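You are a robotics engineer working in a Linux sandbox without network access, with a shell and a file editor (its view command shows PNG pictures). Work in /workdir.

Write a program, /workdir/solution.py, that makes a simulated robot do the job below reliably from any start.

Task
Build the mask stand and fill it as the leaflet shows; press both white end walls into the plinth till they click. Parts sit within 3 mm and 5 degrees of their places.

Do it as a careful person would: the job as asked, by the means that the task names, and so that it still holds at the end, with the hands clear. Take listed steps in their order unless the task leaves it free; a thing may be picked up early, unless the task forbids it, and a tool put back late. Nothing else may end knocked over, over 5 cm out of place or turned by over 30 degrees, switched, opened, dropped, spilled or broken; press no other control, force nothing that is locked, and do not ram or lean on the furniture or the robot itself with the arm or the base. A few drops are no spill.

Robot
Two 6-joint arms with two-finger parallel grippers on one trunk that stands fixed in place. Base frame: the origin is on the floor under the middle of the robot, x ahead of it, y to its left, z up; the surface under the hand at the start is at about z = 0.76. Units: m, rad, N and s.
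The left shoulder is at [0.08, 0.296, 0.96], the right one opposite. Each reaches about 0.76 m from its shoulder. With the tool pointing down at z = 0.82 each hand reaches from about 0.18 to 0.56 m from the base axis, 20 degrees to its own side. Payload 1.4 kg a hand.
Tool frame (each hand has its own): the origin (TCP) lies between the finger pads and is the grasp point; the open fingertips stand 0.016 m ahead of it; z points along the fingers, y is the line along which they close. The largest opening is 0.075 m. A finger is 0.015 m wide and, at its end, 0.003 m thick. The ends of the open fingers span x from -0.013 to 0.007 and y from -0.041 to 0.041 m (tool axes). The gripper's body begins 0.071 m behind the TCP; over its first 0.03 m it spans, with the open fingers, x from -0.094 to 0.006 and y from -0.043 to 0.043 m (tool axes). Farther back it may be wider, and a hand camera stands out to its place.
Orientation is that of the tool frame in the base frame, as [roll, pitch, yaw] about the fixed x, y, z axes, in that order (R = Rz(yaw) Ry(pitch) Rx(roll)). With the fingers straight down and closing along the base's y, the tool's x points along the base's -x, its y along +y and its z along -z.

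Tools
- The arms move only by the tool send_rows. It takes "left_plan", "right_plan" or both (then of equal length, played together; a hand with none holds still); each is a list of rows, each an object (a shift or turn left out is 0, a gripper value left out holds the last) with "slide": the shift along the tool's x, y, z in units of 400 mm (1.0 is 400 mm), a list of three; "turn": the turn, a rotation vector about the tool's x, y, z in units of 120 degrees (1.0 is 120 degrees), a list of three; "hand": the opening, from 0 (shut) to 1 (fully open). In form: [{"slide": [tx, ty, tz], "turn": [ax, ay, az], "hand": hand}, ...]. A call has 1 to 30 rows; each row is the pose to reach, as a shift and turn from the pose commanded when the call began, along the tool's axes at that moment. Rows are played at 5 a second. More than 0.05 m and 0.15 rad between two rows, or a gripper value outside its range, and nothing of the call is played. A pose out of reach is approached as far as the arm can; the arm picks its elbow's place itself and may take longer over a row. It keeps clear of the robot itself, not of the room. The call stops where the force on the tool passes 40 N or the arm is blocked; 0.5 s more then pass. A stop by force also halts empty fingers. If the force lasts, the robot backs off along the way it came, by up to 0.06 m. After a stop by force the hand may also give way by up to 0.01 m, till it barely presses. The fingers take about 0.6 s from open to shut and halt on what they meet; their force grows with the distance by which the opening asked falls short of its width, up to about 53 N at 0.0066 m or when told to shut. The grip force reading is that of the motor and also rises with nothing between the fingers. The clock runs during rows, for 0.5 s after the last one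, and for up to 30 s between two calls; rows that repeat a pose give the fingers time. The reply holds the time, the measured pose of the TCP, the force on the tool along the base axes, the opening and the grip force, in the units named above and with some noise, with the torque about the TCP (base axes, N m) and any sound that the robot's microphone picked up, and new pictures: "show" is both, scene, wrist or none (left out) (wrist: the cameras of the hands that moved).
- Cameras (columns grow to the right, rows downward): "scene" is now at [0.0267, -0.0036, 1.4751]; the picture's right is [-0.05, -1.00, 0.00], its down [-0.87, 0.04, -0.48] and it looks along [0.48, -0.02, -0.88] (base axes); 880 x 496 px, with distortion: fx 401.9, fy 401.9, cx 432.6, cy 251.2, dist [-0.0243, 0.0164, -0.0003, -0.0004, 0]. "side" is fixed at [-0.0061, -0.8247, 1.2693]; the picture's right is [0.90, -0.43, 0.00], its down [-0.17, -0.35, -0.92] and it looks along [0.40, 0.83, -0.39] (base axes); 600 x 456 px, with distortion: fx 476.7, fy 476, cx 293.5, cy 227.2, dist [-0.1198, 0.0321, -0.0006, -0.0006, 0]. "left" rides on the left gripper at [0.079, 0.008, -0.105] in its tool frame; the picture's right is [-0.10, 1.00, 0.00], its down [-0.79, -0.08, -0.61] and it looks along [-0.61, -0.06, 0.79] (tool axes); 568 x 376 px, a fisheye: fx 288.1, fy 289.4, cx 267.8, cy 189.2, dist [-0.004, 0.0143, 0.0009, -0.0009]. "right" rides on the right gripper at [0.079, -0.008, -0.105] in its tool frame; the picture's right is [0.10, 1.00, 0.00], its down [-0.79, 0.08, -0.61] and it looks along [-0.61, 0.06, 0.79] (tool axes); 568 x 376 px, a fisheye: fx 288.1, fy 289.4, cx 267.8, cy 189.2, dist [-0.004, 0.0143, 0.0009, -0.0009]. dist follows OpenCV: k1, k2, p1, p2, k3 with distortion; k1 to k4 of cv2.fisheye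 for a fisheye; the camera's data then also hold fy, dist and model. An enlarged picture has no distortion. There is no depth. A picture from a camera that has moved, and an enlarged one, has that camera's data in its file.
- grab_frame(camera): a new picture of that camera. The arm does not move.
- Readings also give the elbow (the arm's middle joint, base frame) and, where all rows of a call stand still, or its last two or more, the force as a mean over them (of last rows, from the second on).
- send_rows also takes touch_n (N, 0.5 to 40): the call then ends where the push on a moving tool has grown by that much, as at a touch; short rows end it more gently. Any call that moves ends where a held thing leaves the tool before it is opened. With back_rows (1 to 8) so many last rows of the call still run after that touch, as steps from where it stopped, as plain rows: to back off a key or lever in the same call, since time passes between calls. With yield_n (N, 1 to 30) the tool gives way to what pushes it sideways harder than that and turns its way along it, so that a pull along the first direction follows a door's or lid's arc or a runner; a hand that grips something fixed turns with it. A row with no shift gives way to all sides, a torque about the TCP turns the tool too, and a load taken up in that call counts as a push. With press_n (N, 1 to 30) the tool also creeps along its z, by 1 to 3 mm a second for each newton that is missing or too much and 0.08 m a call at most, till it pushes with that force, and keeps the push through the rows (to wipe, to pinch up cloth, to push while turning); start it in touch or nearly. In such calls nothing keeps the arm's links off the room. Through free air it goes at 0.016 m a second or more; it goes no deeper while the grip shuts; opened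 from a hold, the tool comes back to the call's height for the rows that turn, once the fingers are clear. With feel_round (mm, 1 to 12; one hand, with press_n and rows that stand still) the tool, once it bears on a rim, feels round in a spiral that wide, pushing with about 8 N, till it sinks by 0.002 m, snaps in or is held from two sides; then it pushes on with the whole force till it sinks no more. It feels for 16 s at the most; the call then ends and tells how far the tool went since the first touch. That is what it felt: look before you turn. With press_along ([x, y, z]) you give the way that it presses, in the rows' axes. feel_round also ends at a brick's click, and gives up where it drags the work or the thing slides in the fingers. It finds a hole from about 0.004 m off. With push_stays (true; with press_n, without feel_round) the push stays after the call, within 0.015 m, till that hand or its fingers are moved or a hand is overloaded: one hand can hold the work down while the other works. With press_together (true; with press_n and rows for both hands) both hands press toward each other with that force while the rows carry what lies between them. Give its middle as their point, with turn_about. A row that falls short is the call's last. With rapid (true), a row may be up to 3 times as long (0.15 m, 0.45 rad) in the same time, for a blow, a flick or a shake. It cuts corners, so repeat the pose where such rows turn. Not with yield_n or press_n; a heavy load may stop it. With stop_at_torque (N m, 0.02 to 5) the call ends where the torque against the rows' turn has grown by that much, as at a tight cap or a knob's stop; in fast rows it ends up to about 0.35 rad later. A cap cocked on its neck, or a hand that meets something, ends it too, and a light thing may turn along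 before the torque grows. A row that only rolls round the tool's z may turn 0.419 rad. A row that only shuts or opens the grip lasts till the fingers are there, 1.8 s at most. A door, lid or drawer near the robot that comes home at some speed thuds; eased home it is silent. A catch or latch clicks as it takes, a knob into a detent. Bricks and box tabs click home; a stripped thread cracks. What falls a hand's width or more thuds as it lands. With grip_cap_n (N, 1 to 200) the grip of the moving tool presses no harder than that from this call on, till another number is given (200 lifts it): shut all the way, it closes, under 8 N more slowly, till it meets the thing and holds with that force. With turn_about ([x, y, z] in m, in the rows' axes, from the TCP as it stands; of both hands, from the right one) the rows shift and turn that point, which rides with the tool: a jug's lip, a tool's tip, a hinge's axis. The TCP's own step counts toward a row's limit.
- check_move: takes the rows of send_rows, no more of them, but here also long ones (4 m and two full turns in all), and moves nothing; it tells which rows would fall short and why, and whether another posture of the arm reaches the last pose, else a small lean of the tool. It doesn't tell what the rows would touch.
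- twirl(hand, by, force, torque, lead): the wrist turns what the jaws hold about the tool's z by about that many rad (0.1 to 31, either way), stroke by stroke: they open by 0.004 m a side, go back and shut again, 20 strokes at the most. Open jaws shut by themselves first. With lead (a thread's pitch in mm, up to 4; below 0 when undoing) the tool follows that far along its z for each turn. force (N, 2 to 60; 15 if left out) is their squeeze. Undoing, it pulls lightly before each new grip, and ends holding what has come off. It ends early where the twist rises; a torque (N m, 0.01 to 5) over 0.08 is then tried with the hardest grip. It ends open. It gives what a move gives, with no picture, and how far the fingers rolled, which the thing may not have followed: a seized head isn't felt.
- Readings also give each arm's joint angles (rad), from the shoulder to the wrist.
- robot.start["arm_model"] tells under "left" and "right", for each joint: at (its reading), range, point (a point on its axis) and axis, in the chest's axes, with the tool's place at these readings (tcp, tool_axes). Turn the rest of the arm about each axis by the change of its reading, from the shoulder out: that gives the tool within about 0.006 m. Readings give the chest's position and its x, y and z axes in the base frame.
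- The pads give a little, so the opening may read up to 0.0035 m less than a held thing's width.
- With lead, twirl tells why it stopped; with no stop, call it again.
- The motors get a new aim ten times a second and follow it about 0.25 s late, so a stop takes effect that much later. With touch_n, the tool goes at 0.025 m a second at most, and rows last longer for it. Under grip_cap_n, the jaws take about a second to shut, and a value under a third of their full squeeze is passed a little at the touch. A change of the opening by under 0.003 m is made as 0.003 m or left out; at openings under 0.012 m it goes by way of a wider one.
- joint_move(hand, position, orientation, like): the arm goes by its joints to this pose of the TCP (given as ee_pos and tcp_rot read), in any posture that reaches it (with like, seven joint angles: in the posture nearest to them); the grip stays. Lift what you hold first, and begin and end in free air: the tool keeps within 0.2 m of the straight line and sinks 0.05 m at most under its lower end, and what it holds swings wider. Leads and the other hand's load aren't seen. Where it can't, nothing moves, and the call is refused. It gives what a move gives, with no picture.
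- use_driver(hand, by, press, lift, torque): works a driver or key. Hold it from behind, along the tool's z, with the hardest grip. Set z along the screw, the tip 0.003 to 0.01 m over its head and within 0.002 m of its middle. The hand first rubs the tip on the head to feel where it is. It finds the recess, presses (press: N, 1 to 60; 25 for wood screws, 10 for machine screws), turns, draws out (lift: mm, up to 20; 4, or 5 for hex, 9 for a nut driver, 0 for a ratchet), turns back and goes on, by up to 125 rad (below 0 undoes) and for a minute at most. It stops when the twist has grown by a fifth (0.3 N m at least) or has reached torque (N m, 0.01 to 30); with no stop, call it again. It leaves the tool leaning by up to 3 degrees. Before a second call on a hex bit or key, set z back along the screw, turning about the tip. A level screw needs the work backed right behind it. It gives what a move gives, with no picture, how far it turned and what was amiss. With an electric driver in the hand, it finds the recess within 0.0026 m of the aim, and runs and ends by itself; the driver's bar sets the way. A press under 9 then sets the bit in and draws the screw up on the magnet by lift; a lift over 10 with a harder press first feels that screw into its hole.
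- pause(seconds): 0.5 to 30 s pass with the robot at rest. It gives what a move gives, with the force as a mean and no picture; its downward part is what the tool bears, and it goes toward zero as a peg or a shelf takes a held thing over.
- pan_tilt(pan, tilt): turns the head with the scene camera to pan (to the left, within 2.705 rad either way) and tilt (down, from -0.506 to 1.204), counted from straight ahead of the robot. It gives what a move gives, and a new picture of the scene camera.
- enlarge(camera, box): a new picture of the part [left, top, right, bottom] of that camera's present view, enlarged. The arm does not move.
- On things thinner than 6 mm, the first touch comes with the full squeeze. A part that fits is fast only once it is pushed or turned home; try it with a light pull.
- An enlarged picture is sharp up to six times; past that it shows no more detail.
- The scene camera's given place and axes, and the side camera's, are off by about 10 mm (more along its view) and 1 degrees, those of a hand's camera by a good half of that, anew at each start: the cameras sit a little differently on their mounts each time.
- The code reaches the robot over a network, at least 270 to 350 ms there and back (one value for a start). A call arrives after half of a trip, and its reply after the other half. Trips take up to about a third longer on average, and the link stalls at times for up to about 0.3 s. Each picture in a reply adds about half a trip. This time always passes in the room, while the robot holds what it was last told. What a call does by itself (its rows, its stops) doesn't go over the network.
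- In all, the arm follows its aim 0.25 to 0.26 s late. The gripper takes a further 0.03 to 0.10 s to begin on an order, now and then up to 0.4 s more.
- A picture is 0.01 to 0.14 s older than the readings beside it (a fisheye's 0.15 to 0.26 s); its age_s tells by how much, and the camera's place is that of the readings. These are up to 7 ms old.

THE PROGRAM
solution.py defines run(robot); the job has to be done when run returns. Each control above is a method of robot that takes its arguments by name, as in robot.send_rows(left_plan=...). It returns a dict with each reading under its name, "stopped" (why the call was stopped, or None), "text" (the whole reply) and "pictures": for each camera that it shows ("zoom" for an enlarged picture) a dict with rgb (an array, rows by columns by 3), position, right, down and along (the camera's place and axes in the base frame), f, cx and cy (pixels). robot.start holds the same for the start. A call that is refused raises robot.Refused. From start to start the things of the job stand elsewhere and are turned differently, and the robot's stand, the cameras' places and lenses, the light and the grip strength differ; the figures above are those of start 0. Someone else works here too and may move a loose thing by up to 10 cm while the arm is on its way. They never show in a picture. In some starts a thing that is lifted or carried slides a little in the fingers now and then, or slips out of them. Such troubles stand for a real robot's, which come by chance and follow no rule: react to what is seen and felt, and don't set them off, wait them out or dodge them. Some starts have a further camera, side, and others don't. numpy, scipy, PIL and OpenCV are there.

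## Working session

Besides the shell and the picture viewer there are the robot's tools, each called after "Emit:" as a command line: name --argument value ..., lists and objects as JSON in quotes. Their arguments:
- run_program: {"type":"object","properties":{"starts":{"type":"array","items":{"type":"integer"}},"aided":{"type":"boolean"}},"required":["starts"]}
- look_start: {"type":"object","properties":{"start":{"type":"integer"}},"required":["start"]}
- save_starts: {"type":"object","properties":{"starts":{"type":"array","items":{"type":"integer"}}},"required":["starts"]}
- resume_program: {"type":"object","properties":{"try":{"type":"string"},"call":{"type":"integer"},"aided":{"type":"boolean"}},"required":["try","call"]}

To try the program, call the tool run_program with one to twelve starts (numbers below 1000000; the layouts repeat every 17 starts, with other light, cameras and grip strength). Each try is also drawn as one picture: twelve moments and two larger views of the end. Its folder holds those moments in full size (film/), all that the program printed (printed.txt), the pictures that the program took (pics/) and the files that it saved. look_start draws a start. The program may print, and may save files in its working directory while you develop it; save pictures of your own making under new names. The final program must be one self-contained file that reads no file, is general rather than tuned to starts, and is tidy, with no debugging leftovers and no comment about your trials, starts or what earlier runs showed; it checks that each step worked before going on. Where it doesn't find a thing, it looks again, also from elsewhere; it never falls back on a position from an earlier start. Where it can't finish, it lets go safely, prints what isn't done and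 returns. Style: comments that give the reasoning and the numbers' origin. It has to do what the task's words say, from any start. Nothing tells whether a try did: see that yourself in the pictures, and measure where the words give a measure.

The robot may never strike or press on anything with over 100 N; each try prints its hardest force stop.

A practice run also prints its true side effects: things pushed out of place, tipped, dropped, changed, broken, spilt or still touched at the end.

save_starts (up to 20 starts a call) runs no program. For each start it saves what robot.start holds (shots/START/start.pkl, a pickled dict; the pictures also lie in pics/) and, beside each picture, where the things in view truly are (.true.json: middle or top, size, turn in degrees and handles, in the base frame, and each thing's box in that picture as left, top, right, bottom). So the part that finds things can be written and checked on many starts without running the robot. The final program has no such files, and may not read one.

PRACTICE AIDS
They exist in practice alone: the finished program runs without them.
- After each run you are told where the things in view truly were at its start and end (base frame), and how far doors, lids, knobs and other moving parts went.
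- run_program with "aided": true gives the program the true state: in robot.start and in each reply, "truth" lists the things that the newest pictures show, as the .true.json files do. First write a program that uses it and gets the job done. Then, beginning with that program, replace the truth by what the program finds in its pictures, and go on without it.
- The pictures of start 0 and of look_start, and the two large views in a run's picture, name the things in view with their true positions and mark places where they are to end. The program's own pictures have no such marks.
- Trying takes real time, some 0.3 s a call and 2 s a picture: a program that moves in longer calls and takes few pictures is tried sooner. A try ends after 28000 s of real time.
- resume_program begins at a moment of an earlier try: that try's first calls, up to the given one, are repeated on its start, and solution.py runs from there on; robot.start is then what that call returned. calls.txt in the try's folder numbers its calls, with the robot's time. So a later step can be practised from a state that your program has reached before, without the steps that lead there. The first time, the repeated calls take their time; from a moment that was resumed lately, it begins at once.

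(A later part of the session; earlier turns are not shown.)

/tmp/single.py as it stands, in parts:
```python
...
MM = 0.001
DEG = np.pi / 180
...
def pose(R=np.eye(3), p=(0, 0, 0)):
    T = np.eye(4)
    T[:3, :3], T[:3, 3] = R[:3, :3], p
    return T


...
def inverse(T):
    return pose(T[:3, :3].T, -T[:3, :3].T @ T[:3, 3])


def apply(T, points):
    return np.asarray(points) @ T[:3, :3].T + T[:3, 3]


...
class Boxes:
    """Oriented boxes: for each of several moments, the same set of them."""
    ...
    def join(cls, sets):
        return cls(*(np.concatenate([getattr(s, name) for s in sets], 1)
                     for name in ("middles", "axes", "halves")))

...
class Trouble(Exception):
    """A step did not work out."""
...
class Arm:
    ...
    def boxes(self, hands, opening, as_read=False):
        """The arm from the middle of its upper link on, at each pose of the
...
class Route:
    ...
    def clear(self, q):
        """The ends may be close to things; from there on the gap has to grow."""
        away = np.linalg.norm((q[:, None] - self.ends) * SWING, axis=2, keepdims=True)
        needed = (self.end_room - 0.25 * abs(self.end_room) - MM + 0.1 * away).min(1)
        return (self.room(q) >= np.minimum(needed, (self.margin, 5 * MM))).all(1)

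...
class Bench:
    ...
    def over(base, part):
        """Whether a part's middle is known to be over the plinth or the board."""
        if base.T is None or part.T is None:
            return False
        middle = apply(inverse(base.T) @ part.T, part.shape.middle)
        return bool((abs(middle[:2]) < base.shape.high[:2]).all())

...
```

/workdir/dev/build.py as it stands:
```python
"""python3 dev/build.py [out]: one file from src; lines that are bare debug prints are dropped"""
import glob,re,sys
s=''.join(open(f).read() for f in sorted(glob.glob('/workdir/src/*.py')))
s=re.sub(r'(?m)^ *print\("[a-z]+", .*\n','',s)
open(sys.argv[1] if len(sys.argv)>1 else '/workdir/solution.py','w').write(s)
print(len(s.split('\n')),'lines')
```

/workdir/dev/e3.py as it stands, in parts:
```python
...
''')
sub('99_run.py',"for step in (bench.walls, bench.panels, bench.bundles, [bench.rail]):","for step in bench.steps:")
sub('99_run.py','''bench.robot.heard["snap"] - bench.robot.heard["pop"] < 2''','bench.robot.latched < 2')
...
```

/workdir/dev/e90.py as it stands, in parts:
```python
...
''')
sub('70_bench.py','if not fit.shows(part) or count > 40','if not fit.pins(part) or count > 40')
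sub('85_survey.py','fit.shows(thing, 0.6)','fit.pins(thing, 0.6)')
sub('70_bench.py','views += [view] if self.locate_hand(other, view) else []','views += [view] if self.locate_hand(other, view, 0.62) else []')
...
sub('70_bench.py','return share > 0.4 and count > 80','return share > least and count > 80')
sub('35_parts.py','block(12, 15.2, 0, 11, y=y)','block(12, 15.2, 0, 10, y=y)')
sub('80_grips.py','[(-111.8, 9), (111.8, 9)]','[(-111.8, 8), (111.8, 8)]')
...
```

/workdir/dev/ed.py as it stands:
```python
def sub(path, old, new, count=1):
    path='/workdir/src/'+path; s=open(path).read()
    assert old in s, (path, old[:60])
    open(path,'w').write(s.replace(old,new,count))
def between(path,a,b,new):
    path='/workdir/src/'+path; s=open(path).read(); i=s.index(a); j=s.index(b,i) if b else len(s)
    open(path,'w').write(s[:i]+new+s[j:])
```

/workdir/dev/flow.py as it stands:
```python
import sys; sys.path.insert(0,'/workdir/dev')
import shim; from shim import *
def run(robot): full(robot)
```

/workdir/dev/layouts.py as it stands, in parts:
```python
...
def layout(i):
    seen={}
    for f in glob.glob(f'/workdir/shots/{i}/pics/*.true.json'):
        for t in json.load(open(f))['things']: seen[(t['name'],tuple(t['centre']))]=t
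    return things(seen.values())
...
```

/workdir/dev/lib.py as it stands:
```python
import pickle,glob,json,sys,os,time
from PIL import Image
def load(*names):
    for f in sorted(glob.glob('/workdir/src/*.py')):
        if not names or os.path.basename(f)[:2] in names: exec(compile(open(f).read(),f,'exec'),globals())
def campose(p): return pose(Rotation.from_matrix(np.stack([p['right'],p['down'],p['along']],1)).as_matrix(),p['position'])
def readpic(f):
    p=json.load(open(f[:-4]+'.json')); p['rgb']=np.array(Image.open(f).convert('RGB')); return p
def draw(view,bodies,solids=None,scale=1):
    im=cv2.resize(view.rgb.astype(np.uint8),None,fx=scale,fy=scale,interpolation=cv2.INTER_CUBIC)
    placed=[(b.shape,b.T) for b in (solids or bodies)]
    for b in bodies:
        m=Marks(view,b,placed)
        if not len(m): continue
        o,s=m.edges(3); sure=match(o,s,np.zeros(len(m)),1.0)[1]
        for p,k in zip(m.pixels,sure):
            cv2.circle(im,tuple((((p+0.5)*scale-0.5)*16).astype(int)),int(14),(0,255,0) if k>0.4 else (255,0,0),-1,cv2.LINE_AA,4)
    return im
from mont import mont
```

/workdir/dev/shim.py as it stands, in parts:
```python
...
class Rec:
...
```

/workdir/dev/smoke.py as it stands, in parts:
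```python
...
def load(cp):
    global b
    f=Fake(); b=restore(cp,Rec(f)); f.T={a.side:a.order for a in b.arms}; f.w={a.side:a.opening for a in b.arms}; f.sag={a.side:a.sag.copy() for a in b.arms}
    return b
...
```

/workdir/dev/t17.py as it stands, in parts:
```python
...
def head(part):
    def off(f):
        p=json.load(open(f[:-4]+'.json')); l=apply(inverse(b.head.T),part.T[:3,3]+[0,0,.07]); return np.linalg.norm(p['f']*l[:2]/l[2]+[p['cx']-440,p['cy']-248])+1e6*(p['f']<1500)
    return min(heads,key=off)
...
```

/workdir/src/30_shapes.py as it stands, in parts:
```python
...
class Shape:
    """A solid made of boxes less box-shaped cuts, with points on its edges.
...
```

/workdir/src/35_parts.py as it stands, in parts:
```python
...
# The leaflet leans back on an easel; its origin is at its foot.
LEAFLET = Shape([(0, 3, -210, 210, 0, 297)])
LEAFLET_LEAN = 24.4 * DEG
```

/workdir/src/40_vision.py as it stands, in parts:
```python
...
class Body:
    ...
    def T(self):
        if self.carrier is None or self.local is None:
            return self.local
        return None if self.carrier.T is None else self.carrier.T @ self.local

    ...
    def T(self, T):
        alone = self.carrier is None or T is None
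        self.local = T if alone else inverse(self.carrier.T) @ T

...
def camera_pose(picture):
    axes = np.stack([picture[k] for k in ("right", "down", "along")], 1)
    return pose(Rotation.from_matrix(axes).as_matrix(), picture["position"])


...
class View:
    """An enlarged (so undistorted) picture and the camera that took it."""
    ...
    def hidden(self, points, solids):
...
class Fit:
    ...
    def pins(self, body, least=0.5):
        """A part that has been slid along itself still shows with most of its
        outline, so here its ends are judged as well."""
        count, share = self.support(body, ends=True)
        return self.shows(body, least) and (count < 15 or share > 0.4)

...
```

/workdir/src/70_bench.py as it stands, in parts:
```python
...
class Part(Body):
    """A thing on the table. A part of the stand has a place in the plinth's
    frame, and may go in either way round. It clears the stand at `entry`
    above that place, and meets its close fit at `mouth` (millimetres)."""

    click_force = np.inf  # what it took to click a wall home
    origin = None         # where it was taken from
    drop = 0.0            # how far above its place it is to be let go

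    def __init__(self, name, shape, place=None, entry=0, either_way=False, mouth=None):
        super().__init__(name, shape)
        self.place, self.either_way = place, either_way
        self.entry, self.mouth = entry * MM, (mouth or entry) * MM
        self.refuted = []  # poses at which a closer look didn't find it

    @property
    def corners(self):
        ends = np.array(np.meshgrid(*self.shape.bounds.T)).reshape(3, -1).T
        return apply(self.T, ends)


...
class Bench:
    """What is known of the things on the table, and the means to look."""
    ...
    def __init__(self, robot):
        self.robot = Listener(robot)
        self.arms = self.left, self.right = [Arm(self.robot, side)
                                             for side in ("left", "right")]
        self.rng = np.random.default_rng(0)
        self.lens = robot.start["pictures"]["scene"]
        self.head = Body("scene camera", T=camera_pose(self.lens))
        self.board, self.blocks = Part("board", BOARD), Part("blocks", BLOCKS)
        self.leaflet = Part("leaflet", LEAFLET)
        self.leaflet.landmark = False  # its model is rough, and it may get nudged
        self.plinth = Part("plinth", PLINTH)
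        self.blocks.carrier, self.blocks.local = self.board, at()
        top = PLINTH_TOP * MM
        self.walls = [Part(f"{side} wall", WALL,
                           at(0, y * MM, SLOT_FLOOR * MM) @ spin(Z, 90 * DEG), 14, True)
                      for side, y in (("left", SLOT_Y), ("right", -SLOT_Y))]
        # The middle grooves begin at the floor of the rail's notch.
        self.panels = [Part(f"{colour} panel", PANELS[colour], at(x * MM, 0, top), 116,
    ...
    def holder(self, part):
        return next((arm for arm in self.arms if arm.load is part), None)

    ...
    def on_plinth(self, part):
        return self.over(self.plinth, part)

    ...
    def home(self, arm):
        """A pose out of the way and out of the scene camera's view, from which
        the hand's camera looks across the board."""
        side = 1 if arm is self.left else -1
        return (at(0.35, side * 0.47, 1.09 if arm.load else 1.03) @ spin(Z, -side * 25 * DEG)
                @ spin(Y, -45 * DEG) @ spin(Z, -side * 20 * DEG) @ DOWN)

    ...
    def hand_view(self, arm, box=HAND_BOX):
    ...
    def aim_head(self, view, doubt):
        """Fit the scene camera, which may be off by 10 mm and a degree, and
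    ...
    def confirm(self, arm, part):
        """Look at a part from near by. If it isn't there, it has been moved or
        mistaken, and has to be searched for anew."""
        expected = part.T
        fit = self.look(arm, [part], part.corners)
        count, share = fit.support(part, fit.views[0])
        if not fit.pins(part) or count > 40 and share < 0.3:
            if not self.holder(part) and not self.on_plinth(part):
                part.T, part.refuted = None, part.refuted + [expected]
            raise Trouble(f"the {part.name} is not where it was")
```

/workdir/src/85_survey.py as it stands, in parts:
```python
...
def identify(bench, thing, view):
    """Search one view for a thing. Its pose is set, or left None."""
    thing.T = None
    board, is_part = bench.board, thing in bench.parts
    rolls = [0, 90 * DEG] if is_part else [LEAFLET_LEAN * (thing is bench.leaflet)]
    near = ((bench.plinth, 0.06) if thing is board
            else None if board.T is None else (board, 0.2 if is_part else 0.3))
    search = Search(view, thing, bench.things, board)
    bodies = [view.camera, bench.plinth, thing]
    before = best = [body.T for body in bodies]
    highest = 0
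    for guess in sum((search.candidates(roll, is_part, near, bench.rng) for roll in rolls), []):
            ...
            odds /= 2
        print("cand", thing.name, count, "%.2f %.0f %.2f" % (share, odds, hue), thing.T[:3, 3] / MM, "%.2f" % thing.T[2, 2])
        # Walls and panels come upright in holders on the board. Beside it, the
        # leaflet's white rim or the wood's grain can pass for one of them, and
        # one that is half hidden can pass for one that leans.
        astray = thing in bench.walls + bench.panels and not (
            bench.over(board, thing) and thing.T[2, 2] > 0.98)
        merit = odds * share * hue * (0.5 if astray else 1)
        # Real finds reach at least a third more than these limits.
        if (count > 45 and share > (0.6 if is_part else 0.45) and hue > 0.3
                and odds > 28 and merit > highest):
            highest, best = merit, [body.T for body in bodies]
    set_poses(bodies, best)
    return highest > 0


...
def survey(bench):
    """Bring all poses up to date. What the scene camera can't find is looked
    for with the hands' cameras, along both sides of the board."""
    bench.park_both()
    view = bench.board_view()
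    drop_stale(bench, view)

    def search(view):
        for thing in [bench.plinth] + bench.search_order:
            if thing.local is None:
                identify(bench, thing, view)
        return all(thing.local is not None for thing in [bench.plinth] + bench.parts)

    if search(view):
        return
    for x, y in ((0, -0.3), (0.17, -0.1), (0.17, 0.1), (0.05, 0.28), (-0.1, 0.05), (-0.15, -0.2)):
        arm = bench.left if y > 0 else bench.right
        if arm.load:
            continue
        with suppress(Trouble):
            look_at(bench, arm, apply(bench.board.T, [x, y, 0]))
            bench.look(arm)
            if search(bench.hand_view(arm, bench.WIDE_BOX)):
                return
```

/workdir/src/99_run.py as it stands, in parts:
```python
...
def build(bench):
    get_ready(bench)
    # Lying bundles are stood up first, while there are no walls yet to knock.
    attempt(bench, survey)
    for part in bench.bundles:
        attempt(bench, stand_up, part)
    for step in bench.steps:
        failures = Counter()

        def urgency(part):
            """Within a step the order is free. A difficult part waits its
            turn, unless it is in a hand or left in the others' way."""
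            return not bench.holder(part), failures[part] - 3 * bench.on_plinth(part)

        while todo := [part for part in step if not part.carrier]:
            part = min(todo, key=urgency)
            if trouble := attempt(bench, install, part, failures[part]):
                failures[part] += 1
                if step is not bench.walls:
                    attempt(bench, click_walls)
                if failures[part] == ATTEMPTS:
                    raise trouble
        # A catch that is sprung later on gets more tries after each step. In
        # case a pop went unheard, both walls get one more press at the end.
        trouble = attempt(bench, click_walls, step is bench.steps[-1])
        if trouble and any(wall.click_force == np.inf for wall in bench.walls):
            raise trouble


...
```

```bash
cd /workdir/dev; python3 - <<'E'
from ed import *
sub('35_parts.py','''LEAFLET = Shape([(0, 3, -210, 210, 0, 297)])
LEAFLET_LEAN = 24.4 * DEG''','''LEAFLET = Shape([(0, 3, -213, 213, 0, 304)])
LEAFLET_LEAN = 30 * DEG''')
f='70_bench.py'
sub(f,"# its model is rough, and it may get nudged","# it is light, and may get nudged")
sub(f,'''    drop = 0.0            # how far above its place it is to be let go
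''','''    drop = 0.0            # how far above its place it is to be let go
    confirmed = False     # whether it has been seen from near by since it was found
''')
between(f,'''        if not fit.pins(part) or count > 40''',None,'''        part.confirmed = fit.pins(part) and (count <= 40 or share >= 0.3)
        if not part.confirmed:
            self.refute(part, expected)
            raise Trouble(f"the {part.name} is not where it was")

    def refute(self, part, T):
        """Have a loose part searched for anew, and rather not at this pose."""
        if not self.holder(part) and not self.on_plinth(part):
            part.T, part.refuted = None, part.refuted + [T]


''')
f='85_survey.py'
sub(f,'''    thing.T = None
    board, is_part''','''    thing.T, thing.confirmed = None, False
    board, is_part''')
sub(f,'''        # Real finds reach at least a third more than these limits.
        if (count > 45 and''','''        # Real finds reach a quarter more than these limits, even if half hidden.
        if (count > 33 and''')
sub(f,'''            if search(bench.hand_view(arm, bench.WIDE_BOX)):
                return
''','''            if search(bench.hand_view(arm, bench.WIDE_BOX)):
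                return
    for part in bench.parts:
        if part.local is None:
            part.refuted = []  # it may be at one of those poses after all
''')
sub('99_run.py','''                failures[part] += 1
''','''                failures[part] += 1
                # What a hand never got near to may have been mistaken from afar.
                if part.T is not None and not part.confirmed:
                    bench.refute(part, part.T)
''')
E
cat > t96.py <<'E'
"""initial survey offline on the first two scene pictures of runs"""
from shim import *
import re
class R: start=pickle.load(open('/workdir/shots/0/start.pkl','rb')); Refused=Exception
for run in sys.argv[1:]:
    run='/workdir/runs/'+run; st=int(run.split('start')[-1]); L=layouts.layout(st%17); c=[]
    lib.print=lambda *a:c.append(a)
    b=Bench(Rec(R())); fs=sorted(glob.glob(run+'/pics/*zoom.png'))
    def mk(f):
        p=readpic(f); v=View(p,b.head); v.blockers=Boxes.join([a.boxes(b.home(a),.075) for a in b.arms]); return p,v
    p,v=mk(fs[0]); b.head.T=camera_pose(p)
    ok=[identify(b,t,v) for t in(b.plinth,b.board,b.leaflet)]
    lf=max((x for x in c if x[1]=='leaflet'),key=lambda x:float(x[3].split()[1]))
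    p,v=mk(fs[1]); b.aim_head(v,.3); c.clear()
    for part in b.search_order: identify(b,part,v)
    b.aim_head(v,.2); W=b.board.T@inverse(L['board']); out=[]
    def tru(n): return [W@L[k] for k in (['wall 1','wall 2'] if 'wall' in n else ['rail'] if 'rail' in n else [n])]
    for t in b.parts:
        if t.T is None: out.append('MISSING '+t.name); continue
        d=min(np.linalg.norm(apply(t.T,t.shape.middle)-apply(T,t.shape.middle)) for T in tru(t.name))
        if d>.006: out.append('OFF %s %.0f'%(t.name,d/MM))
    best={}; false={}
    for x in c:
        s,o,h=map(float,x[3].split())
        if x[2]>33 and s>.6 and h>.3 and o>28:
            d=min(np.linalg.norm(x[4]-T[:3,3]/MM) for T in tru(x[1])); m=o*s*h
            if 'wall' in x[1] or 'panel' in x[1]: m*=.5 if d>110 else 1
            k=false if d>110 else best; k[x[1]]=max(k.get(x[1],0),m)
    print(st,'L%d'%(st%17),ok,lf[2:4],out,' '.join('%s %.0f/%.0f'%(k,false[k],best.get(k,0)) for k in false),flush=True)
E
cd ../runs; A=$(ls -d 069_* | xargs); B=$(ls -d 068_* | xargs); cd ../dev; (OMP_NUM_THREADS=1 python3 t96.py $A > /tmp/a.txt 2>&1 & OMP_NUM_THREADS=1 python3 t96.py $B > /tmp/b.txt 2>&1; wait); cat /tmp/a.txt /tmp/b.txt
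```

```text
300 L11 [np.True_, np.True_, np.True_] (96, '0.95 283 0.61') [] 
301 L12 [np.True_, np.True_, np.True_] (104, '0.90 200 0.63') [] orange panel 17/79 left wall 8/50 right wall 13/52 blue bundle 26/25
302 L13 [np.True_, np.True_, np.True_] (124, '0.94 250 0.64') [] 
303 L14 [np.True_, np.True_, np.True_] (112, '0.99 262 0.69') [] 
304 L15 [np.True_, np.True_, np.True_] (109, '0.89 227 0.62') [] left wall 10/74 right wall 9/66
305 L16 [np.True_, np.True_, np.True_] (99, '0.99 337 0.72') [] 
306 L0 [np.True_, np.True_, np.True_] (154, '0.95 200 0.63') [] 
307 L1 [np.True_, np.True_, np.True_] (102, '1.00 289 0.58') [] 
308 L2 [np.True_, np.True_, np.True_] (90, '0.96 247 0.74') [] 
309 L3 [np.True_, np.True_, np.True_] (119, '1.00 261 0.68') [] right wall 10/74 blue bundle 28/53
310 L4 [np.True_, np.True_, np.True_] (97, '0.93 240 0.62') [] 
311 L5 [np.True_, np.True_, np.True_] (114, '0.96 217 0.66') [] orange panel 7/80
220 L16 [np.True_, np.True_, np.True_] (117, '0.99 246 0.70') [] right wall 9/53
221 L0 [np.True_, np.True_, np.True_] (139, '0.96 265 0.65') ['OFF header rail 41'] 
222 L1 [np.True_, np.True_, np.True_] (98, '1.00 307 0.62') [] 
223 L2 [np.True_, np.True_, np.True_] (103, '0.93 205 0.66') ['MISSING header rail'] 
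224 L3 [np.True_, np.True_, np.True_] (123, '1.00 229 0.67') [] 
226 L5 [np.True_, np.True_, np.True_] (106, '0.96 216 0.59') [] 
229 L8 [np.True_, np.True_, np.True_] (115, '0.98 271 0.66') [] right wall 6/79
232 L11 [np.True_, np.True_, np.True_] (99, '0.93 249 0.55') [] 
233 L12 [np.True_, np.True_, np.True_] (97, '0.90 204 0.65') [] orange panel 6/74 left wall 8/71 blue bundle 14/19
234 L13 [np.True_, np.True_, np.True_] (136, '0.95 256 0.62') [] 
235 L14 [np.True_, np.True_, np.True_] (107, '1.00 195 0.68') [] orange panel 6/65
236 L15 [np.True_, np.True_, np.True_] (83, '0.86 217 0.63') [] 
```

```bash
cd /workdir/dev; python3 - <<'E'
from shim import *
for i in range(17):
    L=layouts.layout(i); print(i,{k:round(T[2,2],2) for k,T in L.items() if T[2,2]<.999})
E
sed -n 22,42p ../src/85_survey.py
```

```text
0 {'blue bundle': np.float64(0.0)}
1 {}
2 {}
3 {'rail': np.float64(0.0)}
4 {}
5 {'blue bundle': np.float64(-0.1)}
6 {}
7 {}
8 {'rail': np.float64(0.0)}
9 {}
10 {}
11 {'rail': np.float64(-0.14)}
12 {'yellow bundle': np.float64(0.19), 'rail': np.float64(0.0)}
13 {'blue bundle': np.float64(0.34)}
14 {}
15 {'yellow bundle': np.float64(0.36)}
16 {'blue bundle': np.float64(-0.07), 'rail': np.float64(0.0)}
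            fit = Fit([view], riders, bench.things, [thing], [bench.prior(thing)])
        (count, share), (odds, hue) = fit.support(), search.judge(thing.T)
        if any(alike(thing.T, T) for T in thing.refuted):
            odds /= 2
        print("cand", thing.name, count, "%.2f %.0f %.2f" % (share, odds, hue), thing.T[:3, 3] / MM, "%.2f" % thing.T[2, 2])
        # Walls and panels come upright in holders on the board. Beside it, the
        # leaflet's white rim or the wood's grain can pass for one of them, and
        # one that is half hidden can pass for one that leans.
        astray = thing in bench.walls + bench.panels and not (
            bench.over(board, thing) and thing.T[2, 2] > 0.98)
        merit = odds * share * hue * (0.5 if astray else 1)
        # Real finds reach a quarter more than these limits, even if half hidden.
        if (count > 33 and share > (0.6 if is_part else 0.45) and hue > 0.3
                and odds > 28 and merit > highest):
            highest, best = merit, [body.T for body in bodies]
    set_poses(bodies, best)
    return highest > 0


def look_at(bench, arm, target):
    """Hold the open hand well above all parts, its camera on a point."""
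```

```bash
cd /workdir/dev; python3 - <<'E'
from ed import *
between('85_survey.py','        # Walls and panels come upright in holders','        merit = odds','''        # Walls and panels come upright in holders on the board; beside it, the
        # wood's grain can pass for one of them. And what seems to lean steeply
        # is mostly half hidden, or something else.
        up = thing.T[2, 2]
        astray = (not (bench.over(board, thing) and up > 0.98)
                  if thing in bench.walls + bench.panels else is_part and 0.6 < abs(up) < 0.98)
''')
E
cd ..; cp dev/flow.py solution.py; python3 dev/build.py /tmp/single.py; python3 dev/lint.py /tmp/single.py | grep -v shadows; python3 -c "print([(s,s%17) for s in range(312,346)])"
```

```text
2899 lines
unused top []
unused attrs set()
outline unused {'eye'}
hand_view undefined {'HAND_BOX'}
2886         print(f"Not finished: {trouble}.")
2896             print(f"Not done: the {part.name} is not in its place.")
2898         print("Not done: not both walls were heard to click and stay so.")
[(312, 6), (313, 7), (314, 8), (315, 9), (316, 10), (317, 11), (318, 12), (319, 13), (320, 14), (321, 15), (322, 16), (323, 0), (324, 1), (325, 2), (326, 3), (327, 4), (328, 5), (329, 6), (330, 7), (331, 8), (332, 9), (333, 10), (334, 11), (335, 12), (336, 13), (337, 14), (338, 15), (339, 16), (340, 0), (341, 1), (342, 2), (343, 3), (344, 4), (345, 5)]
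```

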